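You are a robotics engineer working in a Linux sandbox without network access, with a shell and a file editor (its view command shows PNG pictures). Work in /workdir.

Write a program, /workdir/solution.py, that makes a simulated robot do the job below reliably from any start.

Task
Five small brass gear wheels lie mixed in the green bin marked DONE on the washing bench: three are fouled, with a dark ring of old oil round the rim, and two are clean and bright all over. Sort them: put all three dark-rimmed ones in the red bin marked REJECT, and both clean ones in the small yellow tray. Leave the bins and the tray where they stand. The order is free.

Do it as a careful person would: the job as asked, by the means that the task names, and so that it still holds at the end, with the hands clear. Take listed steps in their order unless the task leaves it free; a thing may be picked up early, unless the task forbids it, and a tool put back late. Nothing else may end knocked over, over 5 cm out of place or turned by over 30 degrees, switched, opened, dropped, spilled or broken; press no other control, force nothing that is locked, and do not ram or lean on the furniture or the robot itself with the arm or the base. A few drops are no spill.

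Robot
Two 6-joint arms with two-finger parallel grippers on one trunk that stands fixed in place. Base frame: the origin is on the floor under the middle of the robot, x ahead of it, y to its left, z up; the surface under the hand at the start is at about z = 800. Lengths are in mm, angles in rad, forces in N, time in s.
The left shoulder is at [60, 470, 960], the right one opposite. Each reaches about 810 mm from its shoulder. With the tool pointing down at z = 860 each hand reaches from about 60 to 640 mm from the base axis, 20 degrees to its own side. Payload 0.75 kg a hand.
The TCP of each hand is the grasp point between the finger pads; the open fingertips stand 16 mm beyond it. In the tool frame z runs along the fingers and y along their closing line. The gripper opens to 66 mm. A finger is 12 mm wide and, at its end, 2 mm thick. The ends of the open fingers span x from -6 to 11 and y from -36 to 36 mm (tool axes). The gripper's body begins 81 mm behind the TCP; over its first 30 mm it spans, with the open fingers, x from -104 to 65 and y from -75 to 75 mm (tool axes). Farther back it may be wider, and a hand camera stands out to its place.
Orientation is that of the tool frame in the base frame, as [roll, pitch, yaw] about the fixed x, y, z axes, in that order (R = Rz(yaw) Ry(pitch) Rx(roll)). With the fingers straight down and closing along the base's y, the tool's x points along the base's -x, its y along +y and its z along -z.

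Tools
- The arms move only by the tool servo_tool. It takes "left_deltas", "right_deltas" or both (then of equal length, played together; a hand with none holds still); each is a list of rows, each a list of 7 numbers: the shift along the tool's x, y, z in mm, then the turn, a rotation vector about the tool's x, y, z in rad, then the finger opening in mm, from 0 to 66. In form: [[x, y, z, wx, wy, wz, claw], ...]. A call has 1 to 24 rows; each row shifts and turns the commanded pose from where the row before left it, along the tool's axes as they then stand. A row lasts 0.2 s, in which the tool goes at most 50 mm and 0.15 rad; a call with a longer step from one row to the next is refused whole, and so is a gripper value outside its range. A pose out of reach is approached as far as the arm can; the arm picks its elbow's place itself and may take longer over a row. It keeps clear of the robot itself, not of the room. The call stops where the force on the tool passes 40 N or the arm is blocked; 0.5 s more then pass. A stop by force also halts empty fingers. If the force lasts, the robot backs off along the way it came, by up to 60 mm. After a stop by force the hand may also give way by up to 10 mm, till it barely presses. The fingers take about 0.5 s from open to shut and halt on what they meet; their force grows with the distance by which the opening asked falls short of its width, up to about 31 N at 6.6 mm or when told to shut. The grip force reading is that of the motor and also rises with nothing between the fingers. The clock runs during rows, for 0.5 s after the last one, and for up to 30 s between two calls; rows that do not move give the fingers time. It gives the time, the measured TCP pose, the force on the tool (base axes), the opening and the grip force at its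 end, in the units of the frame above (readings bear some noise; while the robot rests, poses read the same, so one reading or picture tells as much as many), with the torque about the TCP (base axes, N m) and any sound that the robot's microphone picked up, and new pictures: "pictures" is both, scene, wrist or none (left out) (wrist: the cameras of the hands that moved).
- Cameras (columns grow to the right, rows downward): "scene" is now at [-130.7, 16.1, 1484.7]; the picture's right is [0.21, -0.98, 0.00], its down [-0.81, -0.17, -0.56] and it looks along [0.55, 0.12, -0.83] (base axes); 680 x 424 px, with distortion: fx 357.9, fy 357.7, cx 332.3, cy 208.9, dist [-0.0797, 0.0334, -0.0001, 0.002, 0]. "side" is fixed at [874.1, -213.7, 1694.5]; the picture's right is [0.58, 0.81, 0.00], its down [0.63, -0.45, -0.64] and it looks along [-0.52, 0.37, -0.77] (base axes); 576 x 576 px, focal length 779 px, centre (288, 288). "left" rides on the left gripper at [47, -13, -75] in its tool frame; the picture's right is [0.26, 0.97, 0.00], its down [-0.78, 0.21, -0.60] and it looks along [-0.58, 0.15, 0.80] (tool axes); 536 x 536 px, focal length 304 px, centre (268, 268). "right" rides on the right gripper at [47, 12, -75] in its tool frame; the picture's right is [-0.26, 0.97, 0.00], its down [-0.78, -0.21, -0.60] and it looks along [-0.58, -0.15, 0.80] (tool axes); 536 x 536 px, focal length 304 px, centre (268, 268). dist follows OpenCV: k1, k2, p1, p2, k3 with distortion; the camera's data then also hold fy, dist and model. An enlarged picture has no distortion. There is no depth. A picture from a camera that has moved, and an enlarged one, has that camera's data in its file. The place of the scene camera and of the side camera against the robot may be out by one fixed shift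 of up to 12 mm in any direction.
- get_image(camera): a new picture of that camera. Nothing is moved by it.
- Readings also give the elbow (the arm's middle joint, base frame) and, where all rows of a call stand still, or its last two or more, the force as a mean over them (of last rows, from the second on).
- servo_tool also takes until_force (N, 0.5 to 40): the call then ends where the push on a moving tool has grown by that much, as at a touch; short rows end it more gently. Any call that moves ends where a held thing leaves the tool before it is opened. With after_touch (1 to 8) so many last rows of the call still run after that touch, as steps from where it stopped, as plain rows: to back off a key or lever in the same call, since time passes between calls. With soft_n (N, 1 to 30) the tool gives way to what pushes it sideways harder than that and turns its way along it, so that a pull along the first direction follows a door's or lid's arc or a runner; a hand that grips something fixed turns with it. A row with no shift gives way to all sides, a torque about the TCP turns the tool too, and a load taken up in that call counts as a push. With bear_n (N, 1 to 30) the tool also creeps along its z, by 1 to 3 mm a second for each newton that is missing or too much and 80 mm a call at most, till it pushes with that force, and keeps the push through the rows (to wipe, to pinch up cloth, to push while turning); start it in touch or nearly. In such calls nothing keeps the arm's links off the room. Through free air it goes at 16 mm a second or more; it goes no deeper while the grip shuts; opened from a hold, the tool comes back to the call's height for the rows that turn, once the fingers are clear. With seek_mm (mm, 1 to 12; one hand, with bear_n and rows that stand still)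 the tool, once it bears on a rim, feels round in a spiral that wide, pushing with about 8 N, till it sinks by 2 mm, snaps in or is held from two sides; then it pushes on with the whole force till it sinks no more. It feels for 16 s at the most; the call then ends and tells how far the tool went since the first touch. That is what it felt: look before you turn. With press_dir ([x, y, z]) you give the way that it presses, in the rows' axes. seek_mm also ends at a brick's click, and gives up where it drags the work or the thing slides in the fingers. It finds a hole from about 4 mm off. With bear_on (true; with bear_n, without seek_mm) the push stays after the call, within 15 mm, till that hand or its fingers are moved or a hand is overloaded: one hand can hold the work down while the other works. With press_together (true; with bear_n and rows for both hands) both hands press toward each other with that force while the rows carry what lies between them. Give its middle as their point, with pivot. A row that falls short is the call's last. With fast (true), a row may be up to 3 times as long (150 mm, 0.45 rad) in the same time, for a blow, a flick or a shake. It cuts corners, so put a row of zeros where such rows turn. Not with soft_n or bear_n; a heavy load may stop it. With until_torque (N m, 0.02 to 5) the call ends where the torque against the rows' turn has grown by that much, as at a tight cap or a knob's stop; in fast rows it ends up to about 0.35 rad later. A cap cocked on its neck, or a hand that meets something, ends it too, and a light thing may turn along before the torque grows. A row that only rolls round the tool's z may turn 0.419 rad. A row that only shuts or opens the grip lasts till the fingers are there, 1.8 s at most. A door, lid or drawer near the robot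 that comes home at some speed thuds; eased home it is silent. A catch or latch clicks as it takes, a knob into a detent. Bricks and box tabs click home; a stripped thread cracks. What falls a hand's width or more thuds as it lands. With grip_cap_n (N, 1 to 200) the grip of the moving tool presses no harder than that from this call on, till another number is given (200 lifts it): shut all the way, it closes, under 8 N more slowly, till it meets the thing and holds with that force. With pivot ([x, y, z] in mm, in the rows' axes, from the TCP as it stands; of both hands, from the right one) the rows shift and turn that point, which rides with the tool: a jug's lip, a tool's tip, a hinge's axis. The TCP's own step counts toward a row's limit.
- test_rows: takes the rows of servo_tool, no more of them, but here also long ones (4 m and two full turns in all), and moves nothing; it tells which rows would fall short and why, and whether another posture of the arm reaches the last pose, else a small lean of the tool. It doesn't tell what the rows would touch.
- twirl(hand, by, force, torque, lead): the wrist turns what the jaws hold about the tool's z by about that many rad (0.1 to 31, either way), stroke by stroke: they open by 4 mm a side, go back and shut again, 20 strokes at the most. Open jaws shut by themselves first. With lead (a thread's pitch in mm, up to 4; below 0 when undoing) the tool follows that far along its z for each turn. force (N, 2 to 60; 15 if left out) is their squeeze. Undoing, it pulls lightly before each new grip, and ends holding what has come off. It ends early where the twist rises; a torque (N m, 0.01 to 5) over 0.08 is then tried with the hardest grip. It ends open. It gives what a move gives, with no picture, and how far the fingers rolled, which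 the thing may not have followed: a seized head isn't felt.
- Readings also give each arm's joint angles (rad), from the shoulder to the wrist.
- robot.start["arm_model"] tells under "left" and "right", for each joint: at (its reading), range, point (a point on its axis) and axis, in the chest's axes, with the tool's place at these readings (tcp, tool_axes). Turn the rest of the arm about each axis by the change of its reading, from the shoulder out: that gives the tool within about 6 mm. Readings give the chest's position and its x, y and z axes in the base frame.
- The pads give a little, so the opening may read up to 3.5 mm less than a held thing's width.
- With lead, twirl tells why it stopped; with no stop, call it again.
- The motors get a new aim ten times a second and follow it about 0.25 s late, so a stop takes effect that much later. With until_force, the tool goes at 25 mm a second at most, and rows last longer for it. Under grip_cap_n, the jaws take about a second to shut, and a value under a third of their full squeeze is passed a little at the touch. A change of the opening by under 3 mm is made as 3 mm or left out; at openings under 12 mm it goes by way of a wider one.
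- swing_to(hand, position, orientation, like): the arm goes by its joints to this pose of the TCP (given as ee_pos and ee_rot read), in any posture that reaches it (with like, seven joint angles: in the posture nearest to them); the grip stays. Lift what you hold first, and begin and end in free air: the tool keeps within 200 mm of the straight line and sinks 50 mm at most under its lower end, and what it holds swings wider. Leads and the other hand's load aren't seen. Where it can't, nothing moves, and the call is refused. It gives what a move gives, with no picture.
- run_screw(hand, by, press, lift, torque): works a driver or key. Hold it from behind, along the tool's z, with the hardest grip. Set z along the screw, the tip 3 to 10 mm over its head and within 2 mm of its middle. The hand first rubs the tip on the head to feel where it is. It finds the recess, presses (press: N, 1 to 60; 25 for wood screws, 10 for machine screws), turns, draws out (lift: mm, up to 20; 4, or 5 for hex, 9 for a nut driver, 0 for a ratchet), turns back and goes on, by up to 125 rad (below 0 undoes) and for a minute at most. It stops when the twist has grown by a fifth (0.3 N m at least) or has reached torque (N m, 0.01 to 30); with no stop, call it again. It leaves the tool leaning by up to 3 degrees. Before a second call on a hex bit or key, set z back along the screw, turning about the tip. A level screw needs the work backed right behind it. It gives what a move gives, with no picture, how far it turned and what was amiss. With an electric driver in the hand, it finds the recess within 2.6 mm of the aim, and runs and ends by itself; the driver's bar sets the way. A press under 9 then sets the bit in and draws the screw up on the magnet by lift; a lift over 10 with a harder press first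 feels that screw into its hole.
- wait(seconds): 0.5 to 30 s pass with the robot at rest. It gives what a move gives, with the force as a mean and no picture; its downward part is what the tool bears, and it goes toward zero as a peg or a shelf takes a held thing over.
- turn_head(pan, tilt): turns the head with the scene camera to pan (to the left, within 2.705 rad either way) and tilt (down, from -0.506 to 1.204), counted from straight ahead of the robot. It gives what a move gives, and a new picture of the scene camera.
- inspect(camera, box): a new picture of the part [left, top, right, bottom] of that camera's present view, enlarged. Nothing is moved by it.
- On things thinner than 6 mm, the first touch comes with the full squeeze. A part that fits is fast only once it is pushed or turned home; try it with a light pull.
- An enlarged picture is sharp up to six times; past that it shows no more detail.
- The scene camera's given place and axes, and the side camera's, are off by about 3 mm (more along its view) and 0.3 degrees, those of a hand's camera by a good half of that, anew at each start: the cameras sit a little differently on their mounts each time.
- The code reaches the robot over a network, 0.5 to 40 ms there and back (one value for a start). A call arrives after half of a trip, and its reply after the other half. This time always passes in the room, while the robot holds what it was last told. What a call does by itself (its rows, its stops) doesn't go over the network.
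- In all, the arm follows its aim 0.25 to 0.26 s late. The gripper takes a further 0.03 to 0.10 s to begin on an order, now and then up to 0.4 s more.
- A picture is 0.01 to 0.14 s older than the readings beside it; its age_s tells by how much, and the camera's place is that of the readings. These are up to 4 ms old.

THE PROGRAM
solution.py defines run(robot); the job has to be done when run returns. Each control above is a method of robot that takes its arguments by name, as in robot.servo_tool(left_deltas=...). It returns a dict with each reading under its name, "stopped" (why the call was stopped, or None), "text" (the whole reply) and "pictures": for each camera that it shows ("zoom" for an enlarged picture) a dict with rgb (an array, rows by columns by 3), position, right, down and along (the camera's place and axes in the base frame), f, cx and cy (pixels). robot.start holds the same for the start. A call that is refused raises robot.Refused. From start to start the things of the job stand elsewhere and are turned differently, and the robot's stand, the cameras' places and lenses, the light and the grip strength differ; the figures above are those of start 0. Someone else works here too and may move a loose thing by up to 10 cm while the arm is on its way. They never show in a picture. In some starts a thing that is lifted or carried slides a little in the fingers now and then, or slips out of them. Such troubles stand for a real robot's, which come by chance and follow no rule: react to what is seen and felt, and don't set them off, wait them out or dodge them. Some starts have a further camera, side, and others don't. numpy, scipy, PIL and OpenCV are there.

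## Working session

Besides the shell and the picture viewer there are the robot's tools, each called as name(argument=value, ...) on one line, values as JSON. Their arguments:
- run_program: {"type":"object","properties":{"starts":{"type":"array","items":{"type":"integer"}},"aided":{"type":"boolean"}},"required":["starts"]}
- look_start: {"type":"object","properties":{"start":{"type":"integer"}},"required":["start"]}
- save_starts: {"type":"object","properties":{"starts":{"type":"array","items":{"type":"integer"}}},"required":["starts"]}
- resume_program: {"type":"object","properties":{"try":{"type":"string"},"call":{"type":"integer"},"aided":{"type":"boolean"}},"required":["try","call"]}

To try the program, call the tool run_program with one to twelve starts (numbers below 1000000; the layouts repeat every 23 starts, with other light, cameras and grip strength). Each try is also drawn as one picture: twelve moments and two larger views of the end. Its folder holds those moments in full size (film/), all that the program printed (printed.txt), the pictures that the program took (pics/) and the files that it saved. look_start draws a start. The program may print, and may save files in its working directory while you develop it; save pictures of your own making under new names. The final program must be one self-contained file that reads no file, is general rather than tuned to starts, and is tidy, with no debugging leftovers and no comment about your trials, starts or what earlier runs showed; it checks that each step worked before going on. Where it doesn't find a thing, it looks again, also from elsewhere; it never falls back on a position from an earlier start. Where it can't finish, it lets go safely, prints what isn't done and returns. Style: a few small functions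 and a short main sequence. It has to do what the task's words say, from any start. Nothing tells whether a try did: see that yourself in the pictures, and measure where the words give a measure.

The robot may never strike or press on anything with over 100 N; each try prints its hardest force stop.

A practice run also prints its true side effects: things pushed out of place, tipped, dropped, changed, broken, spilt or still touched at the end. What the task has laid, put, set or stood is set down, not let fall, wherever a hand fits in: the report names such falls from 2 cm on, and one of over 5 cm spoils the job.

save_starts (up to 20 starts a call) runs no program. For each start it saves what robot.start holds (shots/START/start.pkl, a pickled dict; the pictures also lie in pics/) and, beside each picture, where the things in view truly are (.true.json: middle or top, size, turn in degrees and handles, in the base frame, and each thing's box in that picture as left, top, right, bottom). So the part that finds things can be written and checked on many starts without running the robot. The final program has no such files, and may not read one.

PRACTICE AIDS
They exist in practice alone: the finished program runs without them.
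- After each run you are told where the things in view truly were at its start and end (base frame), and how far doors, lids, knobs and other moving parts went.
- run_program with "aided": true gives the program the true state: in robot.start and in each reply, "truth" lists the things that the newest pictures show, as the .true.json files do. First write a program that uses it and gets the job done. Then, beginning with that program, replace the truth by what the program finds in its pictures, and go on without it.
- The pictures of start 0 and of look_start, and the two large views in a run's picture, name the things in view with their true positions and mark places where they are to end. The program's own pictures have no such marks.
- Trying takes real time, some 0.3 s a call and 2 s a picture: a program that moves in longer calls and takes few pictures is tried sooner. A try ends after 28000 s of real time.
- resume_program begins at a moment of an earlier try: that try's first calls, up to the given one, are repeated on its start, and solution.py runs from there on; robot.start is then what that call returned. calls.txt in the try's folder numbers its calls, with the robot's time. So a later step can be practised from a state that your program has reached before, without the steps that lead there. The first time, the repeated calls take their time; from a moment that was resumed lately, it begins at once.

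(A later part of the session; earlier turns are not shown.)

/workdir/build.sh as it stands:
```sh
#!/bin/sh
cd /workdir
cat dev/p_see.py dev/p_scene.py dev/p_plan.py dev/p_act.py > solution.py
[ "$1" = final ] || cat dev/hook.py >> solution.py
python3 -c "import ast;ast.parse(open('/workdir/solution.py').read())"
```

run_program(starts=[200,201,202,203,204,205,206,207,208,209,210,211])

```text
start 200: the program ran to its end; ended at 219 s after 138 calls; force stops 0; side effects: none; picture: runs/020_start200/film.png
truly, at the start (base frame, mm): oily pinion middle [455.0, -214.0, 812.0], turned 90.0 degrees; inspection reject bin top [399.0, 73.0, 804.0], turned 44.0 degrees; oily pinion middle [405.0, -184.0, 812.0], turned 90.0 degrees; oily pinion middle [505.0, -244.0, 812.0], turned 90.0 degrees; brass pinion middle [405.0, -244.0, 812.0], turned 90.0 degrees; first kit tray top [502.0, -508.0, 803.0], turned 180.0 degrees; brass pinion middle [505.0, -184.0, 812.0], turned 90.0 degrees; parts bin middle [399.0, 73.0, 835.0], turned 44.0 degrees; parts bin middle [455.0, -214.0, 845.0], turned -90.0 degrees; drying cabinet door middle [628.0, -361.0, 1000.0], turned to 0.0 degrees (shut 0.0, open 110.0); ultrasonic cleaner power switch middle [686.0, 30.0, 957.0], turned to 0.0 degrees (shut 0.0, open 90.0); kit tray middle [502.0, -508.0, 820.0], turned 178.0 degrees; wash button middle [692.0, 145.0, 962.0], slid to -0.0 (shut 0.0, open 4.0); washing bench first drawer middle [498.0, 70.0, 676.0], slid to 0.0 (shut 0.0, open 331.0); wash time dial middle [686.0, 90.0, 882.0], turned to 0.0 degrees (shut 0.0, open 60.0)
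truly, at the end (base frame, mm): oily pinion middle [368.0, 110.0, 812.0], turned 139.0 degrees; inspection reject bin top [398.0, 71.0, 804.0], turned 44.0 degrees; oily pinion middle [431.0, 36.0, 812.0], turned 21.0 degrees; oily pinion middle [398.0, 69.0, 812.0], turned -162.0 degrees; brass pinion middle [492.0, -514.0, 811.0], turned 54.0 degrees; first kit tray top [501.0, -507.0, 803.0], turned -180.0 degrees; brass pinion middle [516.0, -486.0, 811.0], turned 86.0 degrees; kit tray middle [501.0, -507.0, 820.0], turned 179.0 degrees; drying heat dial middle [637.0, -605.0, 1025.0], turned to 0.0 degrees (shut 0.0, open 120.0); drying cabinet power switch middle [636.0, -715.0, 1025.0], turned to 0.0 degrees (shut 0.0, open 90.0); side panel middle [505.0, 840.0, 815.0], turned -90.0 degrees
truly, parts that move: drying cabinet door turns from 0 (shut) to 110 (open) degrees: 0 at the start, 0 to 0 on the way, 0 at the end; ultrasonic cleaner power switch turns from 0 (shut) to 90 (open) degrees: 0 at the start, 0 to 0 on the way, 0 at the end; wash button slides from 0 (shut) to 4 (open) mm: -0 at the start, -0 to -0 on the way, -0 at the end; washing bench first drawer slides from 0 (shut) to 331 (open) mm: 0 at the start, 0 to 0 on the way, 0 at the end; wash time dial turns from 0 (shut) to 60 (open) degrees: 0 at the start, 0 to 0 on the way, 0 at the end; drying heat dial turns from 0 (shut) to 120 (open) degrees: 0 at the start, 0 to 0 on the way, 0 at the end; drying cabinet power switch turns from 0 (shut) to 90 (open) degrees: 0 at the start, 0 to 0 on the way, 0 at the end; cleaner lid turns from 0 (shut) to 100 (open) degrees: -0 at the start, -0 to -0 on the way, -0 at the end
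Trouble: the fouled gear has moved.
Done: 3 of 3 fouled gears are in the red box.
Done: 2 of 2 clean gears are in the yellow box.

start 201: the program ran to its end; ended at 261 s after 166 calls; force stops 1, the hardest at 40 N; side effects: none; picture: runs/020_start201/film.png
truly, at the start (base frame, mm): oily pinion middle [455.0, -218.0, 812.0], turned 90.0 degrees; inspection reject bin top [431.0, 55.0, 804.0], turned -164.0 degrees; oily pinion middle [405.0, -188.0, 812.0], turned 90.0 degrees; oily pinion middle [505.0, -248.0, 812.0], turned 90.0 degrees; brass pinion middle [405.0, -248.0, 812.0], turned 90.0 degrees; first kit tray top [516.0, -458.0, 803.0], turned 113.0 degrees; brass pinion middle [505.0, -188.0, 812.0], turned 90.0 degrees; parts bin middle [431.0, 55.0, 835.0], turned -164.0 degrees; parts bin middle [455.0, -218.0, 845.0], turned -90.0 degrees; drying cabinet door middle [628.0, -361.0, 1000.0], turned to 0.0 degrees (shut 0.0, open 110.0); ultrasonic cleaner power switch middle [686.0, 30.0, 957.0], turned to 0.0 degrees (shut 0.0, open 90.0); wash button middle [692.0, 145.0, 962.0], slid to -0.0 (shut 0.0, open 4.0); washing bench first drawer middle [498.0, 70.0, 676.0], slid to 0.0 (shut 0.0, open 331.0); wash time dial middle [686.0, 90.0, 882.0], turned to 0.0 degrees (shut 0.0, open 60.0)
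truly, at the end (base frame, mm): oily pinion middle [438.0, -16.0, 812.0], turned 84.0 degrees; inspection reject bin top [428.0, 52.0, 804.0], turned -163.0 degrees; oily pinion middle [420.0, 42.0, 812.0], turned -170.0 degrees; oily pinion middle [455.0, 50.0, 812.0], turned 105.0 degrees; brass pinion middle [513.0, -469.0, 811.0], turned -22.0 degrees; first kit tray top [513.0, -457.0, 803.0], turned 114.0 degrees; brass pinion middle [488.0, -444.0, 811.0], turned -109.0 degrees; kit tray middle [513.0, -457.0, 820.0], turned 112.0 degrees; drying heat dial middle [636.0, -605.0, 1025.0], turned to 0.0 degrees (shut 0.0, open 120.0); drying cabinet power switch middle [636.0, -715.0, 1025.0], turned to 0.0 degrees (shut 0.0, open 90.0); side panel middle [505.0, 840.0, 815.0], turned -90.0 degrees
truly, parts that move: drying cabinet door turns from 0 (shut) to 110 (open) degrees: 0 at the start, 0 to 0 on the way, 0 at the end; ultrasonic cleaner power switch turns from 0 (shut) to 90 (open) degrees: 0 at the start, 0 to 0 on the way, 0 at the end; wash button slides from 0 (shut) to 4 (open) mm: -0 at the start, -0 to -0 on the way, -0 at the end; washing bench first drawer slides from 0 (shut) to 331 (open) mm: 0 at the start, 0 to 0 on the way, 0 at the end; wash time dial turns from 0 (shut) to 60 (open) degrees: 0 at the start, 0 to 0 on the way, 0 at the end; drying cabinet power switch turns from 0 (shut) to 90 (open) degrees: 0 at the start, 0 to 0 on the way, 0 at the end; drying heat dial turns from 0 (shut) to 120 (open) degrees: 0 at the start, 0 to 0 on the way, 0 at the end; cleaner lid turns from 0 (shut) to 100 (open) degrees: -0 at the start, -0 to -0 on the way, -0 at the end
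Trouble: the clean gear has moved.
Trouble: the right hand was stopped.
Done: 3 of 3 fouled gears are in the red box.
Done: 2 of 2 clean gears are in the yellow box.

start 202: the program ran to its end; ended at 435 s after 264 calls; force stops 0; side effects: none; picture: runs/020_start202/film.png
truly, at the start (base frame, mm): oily pinion middle [505.0, -102.0, 812.0], turned 90.0 degrees; inspection reject bin top [430.0, 150.0, 804.0], turned -180.0 degrees; oily pinion middle [455.0, -72.0, 812.0], turned 90.0 degrees; oily pinion middle [555.0, -132.0, 812.0], turned 90.0 degrees; brass pinion middle [455.0, -132.0, 812.0], turned 90.0 degrees; first kit tray top [516.0, -381.0, 803.0], turned 146.0 degrees; brass pinion middle [555.0, -72.0, 812.0], turned 90.0 degrees; parts bin middle [430.0, 150.0, 835.0], turned -180.0 degrees; parts bin middle [505.0, -102.0, 845.0], turned -90.0 degrees; drying cabinet door middle [678.0, -311.0, 1000.0], turned to 0.0 degrees (shut 0.0, open 110.0); kit tray middle [516.0, -381.0, 820.0], turned 144.0 degrees
truly, at the end (base frame, mm): oily pinion middle [426.0, 111.0, 812.0], turned 5.0 degrees; inspection reject bin top [430.0, 150.0, 804.0], turned -180.0 degrees; oily pinion middle [426.0, 156.0, 812.0], turned 79.0 degrees; oily pinion middle [424.0, 204.0, 812.0], turned 71.0 degrees; brass pinion middle [504.0, -404.0, 811.0], turned 142.0 degrees; first kit tray top [516.0, -381.0, 803.0], turned 146.0 degrees; brass pinion middle [520.0, -370.0, 811.0], turned 84.0 degrees; kit tray middle [516.0, -381.0, 820.0], turned 144.0 degrees
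truly, parts that move: drying cabinet door turns from 0 (shut) to 110 (open) degrees: 0 at the start, 0 to 0 on the way, 0 at the end; ultrasonic cleaner power switch turns from 0 (shut) to 90 (open) degrees: 0 at the start, 0 to 0 on the way, 0 at the end; washing bench first drawer slides from 0 (shut) to 331 (open) mm: 0 at the start, 0 to 0 on the way, 0 at the end; wash time dial turns from 0 (shut) to 60 (open) degrees: 0 at the start, 0 to 0 on the way, 0 at the end; wash button slides from 0 (shut) to 4 (open) mm: -0 at the start, -0 to -0 on the way, -0 at the end; drying heat dial turns from 0 (shut) to 120 (open) degrees: 0 at the start, 0 to 0 on the way, 0 at the end; drying cabinet power switch turns from 0 (shut) to 90 (open) degrees: 0 at the start, 0 to 0 on the way, 0 at the end; washing bench second drawer slides from 0 (shut) to 331 (open) mm: 0 at the start, 0 to 0 on the way, 0 at the end
Trouble: the clean gear has moved.
Trouble: the gear slipped out of the left hand.
Trouble: the gear slipped out of the left hand.
Done: 3 of 3 fouled gears are in the red box.
Done: 2 of 2 clean gears are in the yellow box.

start 203: the program ran to its end; ended at 168 s after 113 calls; force stops 0; side effects: none; picture: runs/020_start203/film.png
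truly, at the start (base frame, mm): oily pinion middle [405.0, -201.0, 812.0], turned 90.0 degrees; inspection reject bin top [396.0, 15.0, 804.0], turned 99.0 degrees; oily pinion middle [355.0, -171.0, 812.0], turned 90.0 degrees; oily pinion middle [455.0, -231.0, 812.0], turned 90.0 degrees; brass pinion middle [355.0, -231.0, 812.0], turned 90.0 degrees; first kit tray top [472.0, -487.0, 803.0], turned -166.0 degrees; brass pinion middle [455.0, -171.0, 812.0], turned 90.0 degrees; cleaner lid middle [688.0, 390.0, 953.0], turned to -0.0 degrees (shut 0.0, open 100.0); drying heat dial middle [586.0, -555.0, 1025.0], turned to 0.0 degrees (shut 0.0, open 120.0); drying cabinet door middle [578.0, -311.0, 1000.0], turned to 0.0 degrees (shut 0.0, open 110.0); drying cabinet power switch middle [586.0, -665.0, 1025.0], turned to 0.0 degrees (shut 0.0, open 90.0); wash button middle [642.0, 195.0, 962.0], slid to -0.0 (shut 0.0, open 4.0); kit tray middle [472.0, -487.0, 820.0], turned -167.0 degrees; parts bin middle [405.0, -201.0, 845.0], turned -90.0 degrees; wash time dial middle [636.0, 140.0, 882.0], turned to 0.0 degrees (shut 0.0, open 60.0)
truly, at the end (base frame, mm): oily pinion middle [341.0, 3.0, 812.0], turned 102.0 degrees; inspection reject bin top [394.0, 14.0, 804.0], turned 99.0 degrees; oily pinion middle [383.0, -2.0, 812.0], turned 80.0 degrees; oily pinion middle [431.0, 16.0, 812.0], turned 158.0 degrees; brass pinion middle [453.0, -482.0, 811.0], turned -12.0 degrees; first kit tray top [472.0, -487.0, 803.0], turned -166.0 degrees; brass pinion middle [489.0, -466.0, 811.0], turned 82.0 degrees; kit tray middle [472.0, -487.0, 820.0], turned -167.0 degrees; drying heat dial middle [586.0, -555.0, 1025.0], turned to 0.0 degrees (shut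 0.0, open 120.0); drying cabinet power switch middle [586.0, -665.0, 1025.0], turned to 0.0 degrees (shut 0.0, open 90.0); sponge middle [380.0, -880.0, 816.0]; side panel middle [455.0, 890.0, 815.0], turned -90.0 degrees
truly, parts that move: cleaner lid turns from 0 (shut) to 100 (open) degrees: -0 at the start, -0 to -0 on the way, -0 at the end; drying heat dial turns from 0 (shut) to 120 (open) degrees: 0 at the start, 0 to 0 on the way, 0 at the end; drying cabinet door turns from 0 (shut) to 110 (open) degrees: 0 at the start, 0 to 0 on the way, 0 at the end; drying cabinet power switch turns from 0 (shut) to 90 (open) degrees: 0 at the start, 0 to 0 on the way, 0 at the end; wash button slides from 0 (shut) to 4 (open) mm: -0 at the start, -0 to -0 on the way, -0 at the end; wash time dial turns from 0 (shut) to 60 (open) degrees: 0 at the start, 0 to 0 on the way, 0 at the end; ultrasonic cleaner power switch turns from 0 (shut) to 90 (open) degrees: 0 at the start, 0 to 0 on the way, 0 at the end; washing bench first drawer slides from 0 (shut) to 331 (open) mm: 0 at the start, 0 to 0 on the way, 0 at the end
Done: 3 of 3 fouled gears are in the red box.
Done: 2 of 2 clean gears are in the yellow box.

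start 204: the program ran to its end; ended at 305 s after 194 calls; force stops 2, the hardest at 40 N; side effects: none; picture: runs/020_start204/film.png
truly, at the start (base frame, mm): oily pinion middle [455.0, 62.0, 812.0], turned 90.0 degrees; inspection reject bin top [470.0, 293.0, 804.0], turned 72.0 degrees; oily pinion middle [405.0, 92.0, 812.0], turned 90.0 degrees; oily pinion middle [505.0, 32.0, 812.0], turned 90.0 degrees; brass pinion middle [405.0, 32.0, 812.0], turned 90.0 degrees; first kit tray top [420.0, -158.0, 803.0], turned -180.0 degrees; brass pinion middle [505.0, 92.0, 812.0], turned 90.0 degrees; kit tray middle [420.0, -158.0, 820.0], turned 179.0 degrees; parts bin middle [455.0, 62.0, 845.0], turned -90.0 degrees; parts bin middle [470.0, 293.0, 835.0], turned 72.0 degrees; drying cabinet door middle [628.0, -311.0, 1000.0], turned to 0.0 degrees (shut 0.0, open 110.0); wash button middle [692.0, 195.0, 962.0], slid to -0.0 (shut 0.0, open 4.0); ultrasonic cleaner power switch middle [686.0, 80.0, 957.0], turned to 0.0 degrees (shut 0.0, open 90.0); wash time dial middle [686.0, 140.0, 882.0], turned to 0.0 degrees (shut 0.0, open 60.0); washing bench first drawer middle [498.0, 120.0, 676.0], slid to 0.0 (shut 0.0, open 331.0)
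truly, at the end (base frame, mm): oily pinion middle [429.0, 302.0, 812.0], turned 74.0 degrees; inspection reject bin top [470.0, 293.0, 804.0], turned 72.0 degrees; oily pinion middle [480.0, 317.0, 812.0], turned 82.0 degrees; oily pinion middle [456.0, 264.0, 812.0], turned 45.0 degrees; brass pinion middle [424.0, -186.0, 811.0], turned 66.0 degrees; first kit tray top [419.0, -158.0, 803.0], turned -180.0 degrees; brass pinion middle [412.0, -146.0, 811.0], turned 123.0 degrees; drying heat dial middle [636.0, -555.0, 1025.0], turned to 0.0 degrees (shut 0.0, open 120.0); drying cabinet power switch middle [636.0, -665.0, 1025.0], turned to 0.0 degrees (shut 0.0, open 90.0); sponge middle [430.0, -880.0, 816.0]
truly, parts that move: drying cabinet door turns from 0 (shut) to 110 (open) degrees: 0 at the start, 0 to 0 on the way, 0 at the end; wash button slides from 0 (shut) to 4 (open) mm: -0 at the start, -0 to -0 on the way, -0 at the end; ultrasonic cleaner power switch turns from 0 (shut) to 90 (open) degrees: 0 at the start, 0 to 0 on the way, 0 at the end; wash time dial turns from 0 (shut) to 60 (open) degrees: 0 at the start, 0 to 0 on the way, 0 at the end; washing bench first drawer slides from 0 (shut) to 331 (open) mm: 0 at the start, 0 to 0 on the way, 0 at the end; drying heat dial turns from 0 (shut) to 120 (open) degrees: 0 at the start, 0 to 0 on the way, 0 at the end; drying cabinet power switch turns from 0 (shut) to 90 (open) degrees: 0 at the start, 0 to 0 on the way, 0 at the end; cleaner lid turns from 0 (shut) to 100 (open) degrees: -0 at the start, -0 to -0 on the way, -0 at the end
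Trouble: the right hand missed the gear.
Trouble: the gear slipped out of the left hand.
Done: 3 of 3 fouled gears are in the red box.
Done: 2 of 2 clean gears are in the yellow box.

start 205: the program ran to its end; ended at 267 s after 174 calls; force stops 0; side effects: none; picture: runs/020_start205/film.png
truly, at the start (base frame, mm): oily pinion middle [405.0, -88.0, 812.0], turned 90.0 degrees; inspection reject bin top [373.0, 165.0, 804.0], turned -85.0 degrees; oily pinion middle [355.0, -58.0, 812.0], turned 90.0 degrees; oily pinion middle [455.0, -118.0, 812.0], turned 90.0 degrees; brass pinion middle [355.0, -118.0, 812.0], turned 90.0 degrees; first kit tray top [446.0, -269.0, 803.0], turned -103.0 degrees; brass pinion middle [455.0, -58.0, 812.0], turned 90.0 degrees; drying cabinet door middle [578.0, -261.0, 1000.0], turned to 0.0 degrees (shut 0.0, open 110.0); parts bin middle [373.0, 165.0, 835.0], turned -85.0 degrees; kit tray middle [446.0, -269.0, 820.0], turned -105.0 degrees; parts bin middle [405.0, -88.0, 845.0], turned -90.0 degrees; drying heat dial middle [586.0, -505.0, 1025.0], turned to 0.0 degrees (shut 0.0, open 120.0); ultrasonic cleaner power switch middle [636.0, 130.0, 957.0], turned to 0.0 degrees (shut 0.0, open 90.0); wash button middle [642.0, 245.0, 962.0], slid to -0.0 (shut 0.0, open 4.0); wash time dial middle [636.0, 190.0, 882.0], turned to 0.0 degrees (shut 0.0, open 60.0); washing bench first drawer middle [448.0, 170.0, 676.0], slid to 0.0 (shut 0.0, open 331.0)
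truly, at the end (base frame, mm): oily pinion middle [318.0, 173.0, 812.0], turned 149.0 degrees; inspection reject bin top [373.0, 165.0, 804.0], turned -85.0 degrees; oily pinion middle [368.0, 167.0, 812.0], turned 93.0 degrees; oily pinion middle [416.0, 177.0, 812.0], turned 119.0 degrees; brass pinion middle [450.0, -237.0, 811.0], turned 126.0 degrees; first kit tray top [446.0, -269.0, 803.0], turned -103.0 degrees; brass pinion middle [434.0, -285.0, 811.0], turned 102.0 degrees; drying cabinet power switch middle [586.0, -615.0, 1025.0], turned to 0.0 degrees (shut 0.0, open 90.0); sponge middle [380.0, -830.0, 816.0]; drying heat dial middle [586.0, -505.0, 1025.0], turned to 0.0 degrees (shut 0.0, open 120.0); washing bench second drawer middle [448.0, -670.0, 676.0], slid to 0.0 (shut 0.0, open 331.0)
truly, parts that move: drying cabinet door turns from 0 (shut) to 110 (open) degrees: 0 at the start, 0 to 0 on the way, 0 at the end; drying heat dial turns from 0 (shut) to 120 (open) degrees: 0 at the start, 0 to 0 on the way, 0 at the end; ultrasonic cleaner power switch turns from 0 (shut) to 90 (open) degrees: 0 at the start, 0 to 0 on the way, 0 at the end; wash button slides from 0 (shut) to 4 (open) mm: -0 at the start, -0 to -0 on the way, -0 at the end; wash time dial turns from 0 (shut) to 60 (open) degrees: 0 at the start, 0 to 0 on the way, 0 at the end; washing bench first drawer slides from 0 (shut) to 331 (open) mm: 0 at the start, 0 to 0 on the way, 0 at the end; drying cabinet power switch turns from 0 (shut) to 90 (open) degrees: 0 at the start, 0 to 0 on the way, 0 at the end; washing bench second drawer slides from 0 (shut) to 331 (open) mm: 0 at the start, 0 to 0 on the way, 0 at the end
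Trouble: the gear slipped out of the left hand.
Done: 3 of 3 fouled gears are in the red box.
Done: 2 of 2 clean gears are in the yellow box.

start 206: the program ran to its end; ended at 290 s after 163 calls; force stops 0; side effects: none; picture: runs/020_start206/film.png
truly, at the start (base frame, mm): oily pinion middle [455.0, 129.0, 812.0], turned 90.0 degrees; inspection reject bin top [400.0, 361.0, 804.0], turned -87.0 degrees; oily pinion middle [405.0, 159.0, 812.0], turned 90.0 degrees; oily pinion middle [505.0, 99.0, 812.0], turned 90.0 degrees; brass pinion middle [405.0, 99.0, 812.0], turned 90.0 degrees; first kit tray top [557.0, -57.0, 803.0], turned 113.0 degrees; brass pinion middle [505.0, 159.0, 812.0], turned 90.0 degrees; parts bin middle [455.0, 129.0, 845.0], turned -90.0 degrees; kit tray middle [557.0, -57.0, 820.0], turned 112.0 degrees; parts bin middle [400.0, 361.0, 835.0], turned -87.0 degrees; ultrasonic cleaner power switch middle [686.0, 80.0, 957.0], turned to 0.0 degrees (shut 0.0, open 90.0); drying cabinet door middle [628.0, -311.0, 1000.0], turned to 0.0 degrees (shut 0.0, open 110.0)
truly, at the end (base frame, mm): oily pinion middle [450.0, 363.0, 812.0], turned 93.0 degrees; inspection reject bin top [400.0, 361.0, 804.0], turned -87.0 degrees; oily pinion middle [381.0, 363.0, 812.0], turned 119.0 degrees; oily pinion middle [342.0, 328.0, 812.0], turned 55.0 degrees; brass pinion middle [531.0, -57.0, 811.0], turned -111.0 degrees; first kit tray top [553.0, -57.0, 803.0], turned 112.0 degrees; brass pinion middle [564.0, -69.0, 811.0], turned 125.0 degrees; parts bin middle [400.0, 361.0, 835.0], turned -87.0 degrees; drying heat dial middle [636.0, -555.0, 1025.0], turned to 0.0 degrees (shut 0.0, open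 120.0); drying cabinet power switch middle [636.0, -665.0, 1025.0], turned to 0.0 degrees (shut 0.0, open 90.0); sponge middle [430.0, -880.0, 816.0]
truly, parts that move: ultrasonic cleaner power switch turns from 0 (shut) to 90 (open) degrees: 0 at the start, 0 to 0 on the way, 0 at the end; drying cabinet door turns from 0 (shut) to 110 (open) degrees: 0 at the start, 0 to 0 on the way, 0 at the end; drying heat dial turns from 0 (shut) to 120 (open) degrees: 0 at the start, 0 to 0 on the way, 0 at the end; drying cabinet power switch turns from 0 (shut) to 90 (open) degrees: 0 at the start, 0 to 0 on the way, 0 at the end; wash time dial turns from 0 (shut) to 60 (open) degrees: 0 at the start, 0 to 0 on the way, 0 at the end; wash button slides from 0 (shut) to 4 (open) mm: -0 at the start, -0 to -0 on the way, -0 at the end; washing bench first drawer slides from 0 (shut) to 331 (open) mm: 0 at the start, 0 to 0 on the way, 0 at the end; cleaner lid turns from 0 (shut) to 100 (open) degrees: -0 at the start, -0 to -0 on the way, -0 at the end
Done: 3 of 3 fouled gears are in the red box.
Done: 2 of 2 clean gears are in the yellow box.

start 207: the program ran to its end; ended at 322 s after 200 calls; force stops 0; side effects: none; picture: runs/020_start207/film.png
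truly, at the start (base frame, mm): oily pinion middle [455.0, 131.0, 812.0], turned 90.0 degrees; inspection reject bin top [452.0, 396.0, 804.0], turned 132.0 degrees; oily pinion middle [405.0, 161.0, 812.0], turned 90.0 degrees; oily pinion middle [505.0, 101.0, 812.0], turned 90.0 degrees; brass pinion middle [405.0, 101.0, 812.0], turned 90.0 degrees; first kit tray top [411.0, -170.0, 803.0], turned -11.0 degrees; brass pinion middle [505.0, 161.0, 812.0], turned 90.0 degrees; kit tray middle [411.0, -170.0, 820.0], turned -13.0 degrees; parts bin middle [455.0, 131.0, 845.0], turned -90.0 degrees; parts bin middle [452.0, 396.0, 835.0], turned 132.0 degrees; ultrasonic cleaner power switch middle [686.0, 80.0, 957.0], turned to 0.0 degrees (shut 0.0, open 90.0); drying cabinet door middle [628.0, -311.0, 1000.0], turned to 0.0 degrees (shut 0.0, open 110.0); wash button middle [692.0, 195.0, 962.0], slid to -0.0 (shut 0.0, open 4.0)
truly, at the end (base frame, mm): oily pinion middle [485.0, 422.0, 812.0], turned 89.0 degrees; inspection reject bin top [452.0, 396.0, 804.0], turned 132.0 degrees; oily pinion middle [408.0, 363.0, 812.0], turned 72.0 degrees; oily pinion middle [446.0, 396.0, 812.0], turned 97.0 degrees; brass pinion middle [412.0, -155.0, 811.0], turned -176.0 degrees; first kit tray top [411.0, -170.0, 803.0], turned -11.0 degrees; brass pinion middle [406.0, -201.0, 811.0], turned -148.0 degrees; parts bin middle [452.0, 396.0, 835.0], turned 132.0 degrees; drying heat dial middle [636.0, -555.0, 1025.0], turned to 0.0 degrees (shut 0.0, open 120.0); drying cabinet power switch middle [636.0, -665.0, 1025.0], turned to 0.0 degrees (shut 0.0, open 90.0); sponge middle [430.0, -880.0, 816.0]
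truly, parts that move: ultrasonic cleaner power switch turns from 0 (shut) to 90 (open) degrees: 0 at the start, 0 to 0 on the way, 0 at the end; drying cabinet door turns from 0 (shut) to 110 (open) degrees: 0 at the start, 0 to 0 on the way, 0 at the end; wash button slides from 0 (shut) to 4 (open) mm: -0 at the start, -0 to -0 on the way, -0 at the end; drying heat dial turns from 0 (shut) to 120 (open) degrees: 0 at the start, 0 to 0 on the way, 0 at the end; drying cabinet power switch turns from 0 (shut) to 90 (open) degrees: 0 at the start, 0 to 0 on the way, 0 at the end; wash time dial turns from 0 (shut) to 60 (open) degrees: 0 at the start, 0 to 0 on the way, 0 at the end; washing bench first drawer slides from 0 (shut) to 331 (open) mm: 0 at the start, 0 to 0 on the way, 0 at the end; cleaner lid turns from 0 (shut) to 100 (open) degrees: -0 at the start, -0 to -0 on the way, -0 at the end
Trouble: the fouled gear has moved.
Done: 3 of 3 fouled gears are in the red box.
Done: 2 of 2 clean gears are in the yellow box.

start 208: the program ran to its end; ended at 314 s after 194 calls; force stops 0; side effects: none; picture: runs/020_start208/film.png
truly, at the start (base frame, mm): oily pinion middle [455.0, -88.0, 812.0], turned 90.0 degrees; inspection reject bin top [373.0, 166.0, 804.0], turned -14.0 degrees; oily pinion middle [405.0, -58.0, 812.0], turned 90.0 degrees; oily pinion middle [505.0, -118.0, 812.0], turned 90.0 degrees; brass pinion middle [405.0, -118.0, 812.0], turned 90.0 degrees; first kit tray top [504.0, -319.0, 803.0], turned 106.0 degrees; brass pinion middle [505.0, -58.0, 812.0], turned 90.0 degrees; parts bin middle [373.0, 166.0, 835.0], turned -14.0 degrees; parts bin middle [455.0, -88.0, 845.0], turned -90.0 degrees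; drying cabinet door middle [628.0, -311.0, 1000.0], turned to 0.0 degrees (shut 0.0, open 110.0); kit tray middle [504.0, -319.0, 820.0], turned 105.0 degrees; ultrasonic cleaner power switch middle [686.0, 80.0, 957.0], turned to 0.0 degrees (shut 0.0, open 90.0); washing bench first drawer middle [498.0, 120.0, 676.0], slid to 0.0 (shut 0.0, open 331.0); wash button middle [692.0, 195.0, 962.0], slid to -0.0 (shut 0.0, open 4.0); wash time dial middle [686.0, 140.0, 882.0], turned to 0.0 degrees (shut 0.0, open 60.0)
truly, at the end (base frame, mm): oily pinion middle [365.0, 156.0, 812.0], turned 162.0 degrees; inspection reject bin top [372.0, 165.0, 804.0], turned -14.0 degrees; oily pinion middle [358.0, 116.0, 812.0], turned 36.0 degrees; oily pinion middle [383.0, 213.0, 812.0], turned 172.0 degrees; brass pinion middle [513.0, -342.0, 811.0], turned 106.0 degrees; first kit tray top [504.0, -319.0, 803.0], turned 106.0 degrees; brass pinion middle [512.0, -299.0, 811.0], turned 86.0 degrees; drying heat dial middle [636.0, -555.0, 1025.0], turned to 0.0 degrees (shut 0.0, open 120.0); drying cabinet power switch middle [636.0, -665.0, 1025.0], turned to 0.0 degrees (shut 0.0, open 90.0); sponge middle [430.0, -880.0, 816.0]
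truly, parts that move: drying cabinet door turns from 0 (shut) to 110 (open) degrees: 0 at the start, 0 to 0 on the way, 0 at the end; ultrasonic cleaner power switch turns from 0 (shut) to 90 (open) degrees: 0 at the start, 0 to 0 on the way, 0 at the end; washing bench first drawer slides from 0 (shut) to 331 (open) mm: 0 at the start, 0 to 0 on the way, 0 at the end; wash button slides from 0 (shut) to 4 (open) mm: -0 at the start, -0 to -0 on the way, -0 at the end; wash time dial turns from 0 (shut) to 60 (open) degrees: 0 at the start, 0 to 0 on the way, 0 at the end; drying heat dial turns from 0 (shut) to 120 (open) degrees: 0 at the start, 0 to 0 on the way, 0 at the end; drying cabinet power switch turns from 0 (shut) to 90 (open) degrees: 0 at the start, 0 to 0 on the way, 0 at the end; washing bench second drawer slides from 0 (shut) to 331 (open) mm: 0 at the start, 0 to 0 on the way, 0 at the end
Trouble: the gear slipped out of the right hand.
Trouble: the gear slipped out of the right hand.
Trouble: the gear slipped out of the right hand.
Done: 3 of 3 fouled gears are in the red box.
Done: 2 of 2 clean gears are in the yellow box.

start 209: the program ran to its end; ended at 330 s after 185 calls; force stops 0; side effects: none; picture: runs/020_start209/film.png
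truly, at the start (base frame, mm): oily pinion middle [505.0, 138.0, 812.0], turned 90.0 degrees; inspection reject bin top [453.0, 355.0, 804.0], turned -111.0 degrees; oily pinion middle [455.0, 168.0, 812.0], turned 90.0 degrees; oily pinion middle [555.0, 108.0, 812.0], turned 90.0 degrees; brass pinion middle [455.0, 108.0, 812.0], turned 90.0 degrees; first kit tray top [581.0, -70.0, 803.0], turned -113.0 degrees; brass pinion middle [555.0, 168.0, 812.0], turned 90.0 degrees; parts bin middle [453.0, 355.0, 835.0], turned -111.0 degrees; parts bin middle [505.0, 138.0, 845.0], turned -90.0 degrees; kit tray middle [581.0, -70.0, 820.0], turned -114.0 degrees
truly, at the end (base frame, mm): oily pinion middle [453.0, 355.0, 812.0], turned 139.0 degrees; inspection reject bin top [453.0, 355.0, 804.0], turned -111.0 degrees; oily pinion middle [409.0, 369.0, 812.0], turned 1.0 degrees; oily pinion middle [502.0, 338.0, 812.0], turned 22.0 degrees; brass pinion middle [565.0, -90.0, 811.0], turned 161.0 degrees; first kit tray top [579.0, -73.0, 803.0], turned -113.0 degrees; brass pinion middle [597.0, -60.0, 811.0], turned -164.0 degrees; parts bin middle [453.0, 355.0, 835.0], turned -111.0 degrees; sponge middle [480.0, -880.0, 816.0]
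truly, parts that move: ultrasonic cleaner power switch turns from 0 (shut) to 90 (open) degrees: 0 at the start, 0 to 0 on the way, 0 at the end; wash button slides from 0 (shut) to 4 (open) mm: -0 at the start, -0 to -0 on the way, -0 at the end; wash time dial turns from 0 (shut) to 60 (open) degrees: 0 at the start, 0 to 0 on the way, 0 at the end; washing bench first drawer slides from 0 (shut) to 331 (open) mm: 0 at the start, 0 to 0 on the way, 0 at the end; cleaner lid turns from 0 (shut) to 100 (open) degrees: -0 at the start, -0 to -0 on the way, -0 at the end; drying cabinet door turns from 0 (shut) to 110 (open) degrees: 0 at the start, 0 to 0 on the way, 0 at the end; drying heat dial turns from 0 (shut) to 120 (open) degrees: 0 at the start, 0 to 0 on the way, 0 at the end; drying cabinet power switch turns from 0 (shut) to 90 (open) degrees: 0 at the start, 0 to 0 on the way, 0 at the end
Trouble: the fouled gear has moved.
Trouble: the fouled gear has moved.
Done: 3 of 3 fouled gears are in the red box.
Done: 2 of 2 clean gears are in the yellow box.

start 210: the program ran to its end; ended at 955 s after 538 calls; force stops 13, the hardest at 62 N; side effects: riveted bin was pushed out of place; picture: runs/020_start210/film.png
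truly, at the start (base frame, mm): oily pinion middle [505.0, 141.0, 812.0], turned 90.0 degrees; inspection reject bin top [506.0, 451.0, 804.0], turned 75.0 degrees; oily pinion middle [455.0, 171.0, 812.0], turned 90.0 degrees; oily pinion middle [555.0, 111.0, 812.0], turned 90.0 degrees; brass pinion middle [455.0, 111.0, 812.0], turned 90.0 degrees; first kit tray top [446.0, -131.0, 803.0], turned 155.0 degrees; brass pinion middle [555.0, 171.0, 812.0], turned 90.0 degrees; parts bin middle [506.0, 451.0, 835.0], turned 75.0 degrees; kit tray middle [446.0, -131.0, 820.0], turned 154.0 degrees; parts bin middle [505.0, 141.0, 845.0], turned -90.0 degrees; wash button middle [742.0, 195.0, 962.0], slid to -0.0 (shut 0.0, open 4.0); cleaner lid middle [788.0, 390.0, 953.0], turned to -0.0 degrees (shut 0.0, open 100.0); wash time dial middle [736.0, 140.0, 882.0], turned to 0.0 degrees (shut 0.0, open 60.0); ultrasonic cleaner power switch middle [736.0, 80.0, 957.0], turned to 0.0 degrees (shut 0.0, open 90.0); washing bench first drawer middle [548.0, 120.0, 676.0], slid to 0.0 (shut 0.0, open 331.0)
truly, at the end (base frame, mm): oily pinion middle [530.0, 415.0, 812.0], turned 19.0 degrees; inspection reject bin top [506.0, 451.0, 804.0], turned 75.0 degrees; oily pinion middle [506.0, 469.0, 812.0], turned 90.0 degrees; oily pinion middle [459.0, 456.0, 812.0], turned 107.0 degrees; brass pinion middle [450.0, -106.0, 811.0], turned -75.0 degrees; first kit tray top [446.0, -131.0, 803.0], turned 155.0 degrees; brass pinion middle [442.0, -146.0, 811.0], turned 123.0 degrees; parts bin middle [506.0, 451.0, 835.0], turned 75.0 degrees; sponge middle [480.0, -880.0, 816.0]
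truly, parts that move: wash button slides from 0 (shut) to 4 (open) mm: -0 at the start, -0 to -0 on the way, -0 at the end; cleaner lid turns from 0 (shut) to 100 (open) degrees: -0 at the start, -0 to -0 on the way, -0 at the end; wash time dial turns from 0 (shut) to 60 (open) degrees: 0 at the start, 0 to 0 on the way, 0 at the end; ultrasonic cleaner power switch turns from 0 (shut) to 90 (open) degrees: 0 at the start, 0 to 0 on the way, 0 at the end; washing bench first drawer slides from 0 (shut) to 331 (open) mm: 0 at the start, 0 to 0 on the way, 0 at the end; drying cabinet door turns from 0 (shut) to 110 (open) degrees: 0 at the start, 0 to 0 on the way, 0 at the end
Trouble: something is in the way of the left hand.
Trouble: the gear slipped out of the left hand.
Trouble: the right hand was stopped.
Trouble: the clean gear has moved.
Trouble: the right hand was stopped.
Trouble: the right hand was stopped.
Trouble: the clean gear has moved.
Trouble: the clean gear has moved.
Trouble: the clean gear has moved.
Trouble: the clean gear has moved.
Trouble: the left hand was stopped.
Trouble: the clean gear has moved.
Trouble: the clean gear has moved.
Trouble: the clean gear has moved.
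Trouble: the left hand was stopped.
Trouble: the left hand was stopped.
Trouble: the clean gear has moved.
Trouble: the clean gear has moved.
Trouble: the clean gear has moved.
Trouble: the clean gear has moved.
Trouble: the clean gear has moved.
Trouble: the right hand was stopped.
Trouble: the clean gear has moved.
Done: 3 of 3 fouled gears are in the red box.
Done: 2 of 2 clean gears are in the yellow box.

start 211: the program ran to its end; ended at 201 s after 135 calls; force stops 0; side effects: none; picture: runs/020_start211/film.png
truly, at the start (base frame, mm): oily pinion middle [455.0, -163.0, 812.0], turned 90.0 degrees; inspection reject bin top [406.0, 41.0, 804.0], turned 92.0 degrees; oily pinion middle [405.0, -133.0, 812.0], turned 90.0 degrees; oily pinion middle [505.0, -193.0, 812.0], turned 90.0 degrees; brass pinion middle [405.0, -193.0, 812.0], turned 90.0 degrees; first kit tray top [436.0, -356.0, 803.0], turned 101.0 degrees; brass pinion middle [505.0, -133.0, 812.0], turned 90.0 degrees; parts bin middle [406.0, 41.0, 835.0], turned 92.0 degrees; drying heat dial middle [637.0, -505.0, 1025.0], turned to 0.0 degrees (shut 0.0, open 120.0); kit tray middle [436.0, -356.0, 820.0], turned 100.0 degrees; drying cabinet door middle [628.0, -261.0, 1000.0], turned to 0.0 degrees (shut 0.0, open 110.0); parts bin middle [455.0, -163.0, 845.0], turned -90.0 degrees; drying cabinet power switch middle [636.0, -615.0, 1025.0], turned to 0.0 degrees (shut 0.0, open 90.0); ultrasonic cleaner power switch middle [686.0, 130.0, 957.0], turned to 0.0 degrees (shut 0.0, open 90.0)
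truly, at the end (base frame, mm): oily pinion middle [387.0, 41.0, 812.0], turned 103.0 degrees; inspection reject bin top [396.0, 40.0, 804.0], turned 95.0 degrees; oily pinion middle [332.0, 28.0, 812.0], turned -13.0 degrees; oily pinion middle [432.0, 49.0, 812.0], turned -178.0 degrees; brass pinion middle [433.0, -368.0, 811.0], turned 117.0 degrees; first kit tray top [436.0, -356.0, 803.0], turned 101.0 degrees; brass pinion middle [437.0, -328.0, 811.0], turned 124.0 degrees; sponge middle [430.0, -830.0, 816.0]; kit tray middle [436.0, -356.0, 820.0], turned 100.0 degrees; drying cabinet power switch middle [636.0, -615.0, 1025.0], turned to 0.0 degrees (shut 0.0, open 90.0); drying heat dial middle [637.0, -505.0, 1025.0], turned to 0.0 degrees (shut 0.0, open 120.0)
truly, parts that move: drying heat dial turns from 0 (shut) to 120 (open) degrees: 0 at the start, 0 to 0 on the way, 0 at the end; drying cabinet door turns from 0 (shut) to 110 (open) degrees: 0 at the start, 0 to 0 on the way, 0 at the end; drying cabinet power switch turns from 0 (shut) to 90 (open) degrees: 0 at the start, 0 to 0 on the way, 0 at the end; ultrasonic cleaner power switch turns from 0 (shut) to 90 (open) degrees: 0 at the start, 0 to 0 on the way, 0 at the end; washing bench first drawer slides from 0 (shut) to 331 (open) mm: 0 at the start, 0 to 0 on the way, 0 at the end; washing bench second drawer slides from 0 (shut) to 331 (open) mm: 0 at the start, 0 to 0 on the way, 0 at the end; wash time dial turns from 0 (shut) to 60 (open) degrees: 0 at the start, 0 to 0 on the way, 0 at the end; wash button slides from 0 (shut) to 4 (open) mm: -0 at the start, -0 to -0 on the way, -0 at the end
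Done: 3 of 3 fouled gears are in the red box.
Done: 2 of 2 clean gears are in the yellow box.
```

View /workdir/runs/020_start210/film.png

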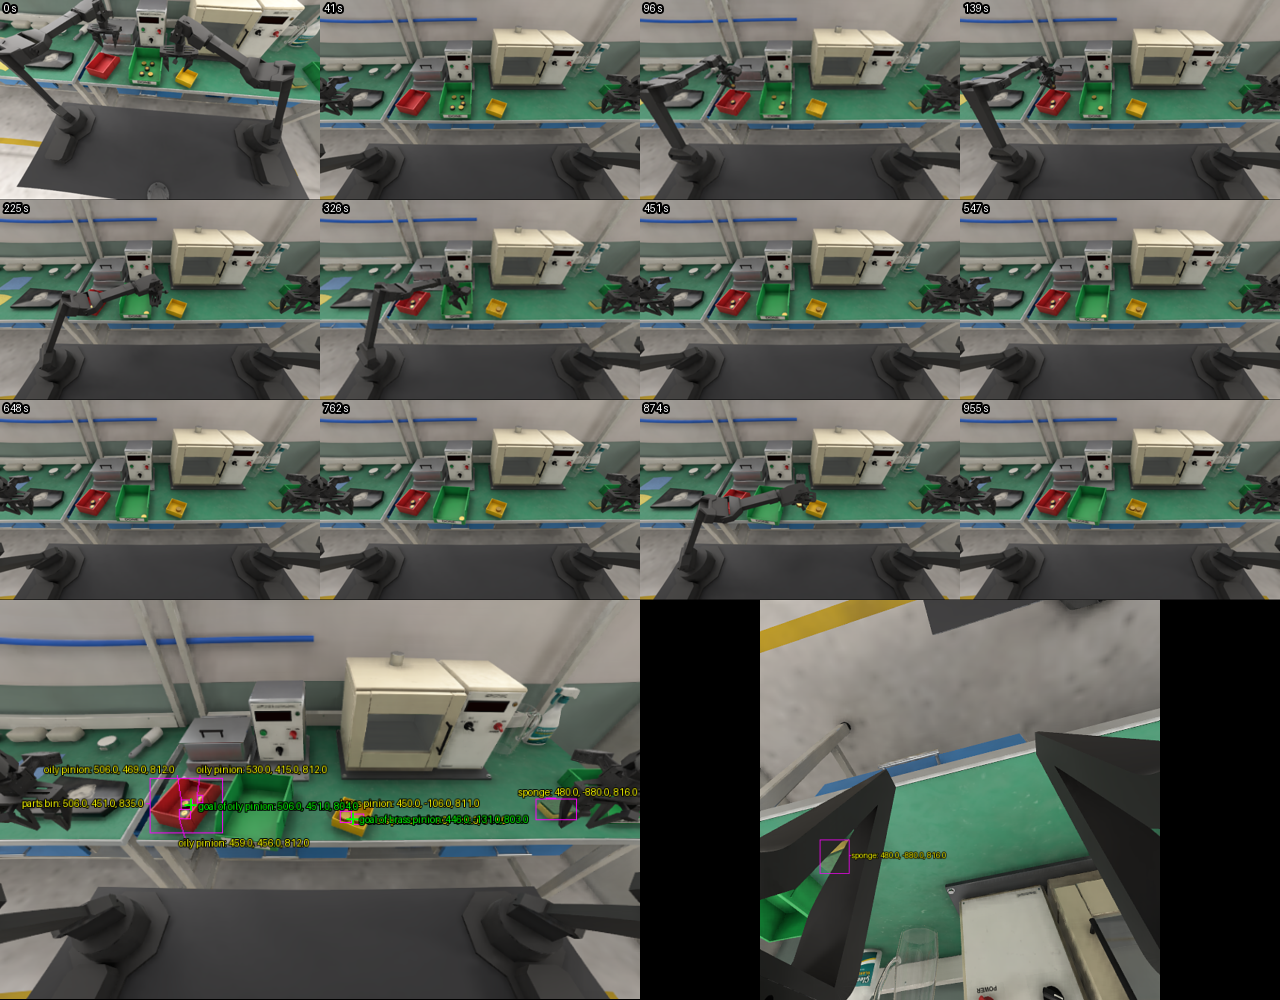

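```bash
cd /workdir; ls runs/020_start210 runs/020_start210/pics | head -30; ls runs/020_start210/pics | wc -l; head -c 1200 runs/020_start210/calls.txt; ./build.sh
```

```text
runs/020_start210:
calls.txt
film
film.png
pics
printed.txt
solution.py

runs/020_start210/pics:
000_left.json
000_left.png
000_right.json
000_right.png
000_scene.json
000_scene.png
000_side.json
000_side.png
004_scene.json
004_scene.png
005_zoom.json
005_zoom.png
006_zoom.json
006_zoom.png
007_zoom.json
007_zoom.png
010_left.json
010_left.png
013_left.json
013_left.png
018_left.json
486
1 2.4 s servo_tool
2 6.3 s servo_tool
3 7.5 s turn_head
4 8.0 s inspect
5 8.4 s inspect
6 8.7 s inspect
7 16.1 s servo_tool
8 16.1 s get_image
9 17.3 s servo_tool
10 19.3 s servo_tool
11 19.3 s get_image
12 20.2 s servo_tool
13 21.7 s servo_tool
14 22.5 s servo_tool
15 22.5 s get_image
16 23.9 s servo_tool
17 23.9 s get_image
18 25.8 s servo_tool
19 25.8 s get_image
20 27.6 s servo_tool
21 28.3 s servo_tool
22 28.3 s get_image
23 29.6 s servo_tool
24 29.6 s get_image
25 31.5 s servo_tool
26 31.5 s get_image
27 33.1 s servo_tool
28 33.8 s servo_tool
29 33.8 s get_image
30 36.4 s servo_tool
31 39.9 s servo_tool
32 40.9 s turn_head
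33 41.3 s inspect
34 41.7 s inspect
35 42.0 s inspect
36 49.9 s servo_tool
37 49.9 s get_image
38 52.5 s servo_tool
39 52.5 s get_image
40 53.4 s servo_tool
41 54.9 s servo_tool
42 55.6 s servo_tool
43 55.6 s get_image
44 57.0 s servo_tool
45 59.8 s servo_tool
46 62.1 s servo_tool
47 63.1 s turn_head
48 63.3 s get_image
49 64.8 s servo_tool
50 66.8 s servo_tool
51 66.8 s get_image
52 67.7 s servo_tool
53 69.2 s servo_tool
54 70.5 s servo_tool
55 72.8 s servo_tool
56 74.2 s servo_tool
57 74.2 s get_image
58 83.1 s servo_tool
59 83.1 s get_image
60 85.8 s ser
```

```bash
cd /workdir; ls; ls runs | tail -15; cat runs/020_start210/printed.txt | head -80; wc -l dev/p_*.py
```

```text
build.sh
dev
lay.py
ov.py
pics
runs
shots
solution.py
start0
summ.py
019_start58
019_start59
019_start60
020_start200
020_start201
020_start202
020_start203
020_start204
020_start205
020_start206
020_start207
020_start208
020_start209
020_start210
020_start211
Trouble: something is in the way of the left hand.
Trouble: the gear slipped out of the left hand.
Trouble: the right hand was stopped.
Trouble: the clean gear has moved.
Trouble: the right hand was stopped.
Trouble: the right hand was stopped.
Trouble: the clean gear has moved.
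Trouble: the clean gear has moved.
Trouble: the clean gear has moved.
Trouble: the clean gear has moved.
Trouble: the left hand was stopped.
Trouble: the clean gear has moved.
Trouble: the clean gear has moved.
Trouble: the clean gear has moved.
Trouble: the left hand was stopped.
Trouble: the left hand was stopped.
Trouble: the clean gear has moved.
Trouble: the clean gear has moved.
Trouble: the clean gear has moved.
Trouble: the clean gear has moved.
Trouble: the clean gear has moved.
Trouble: the right hand was stopped.
Trouble: the clean gear has moved.
Done: 3 of 3 fouled gears are in the red box.
Done: 2 of 2 clean gears are in the yellow box.
  415 dev/p_act.py
  195 dev/p_plan.py
  116 dev/p_scene.py
  305 dev/p_see.py
 1031 total
```

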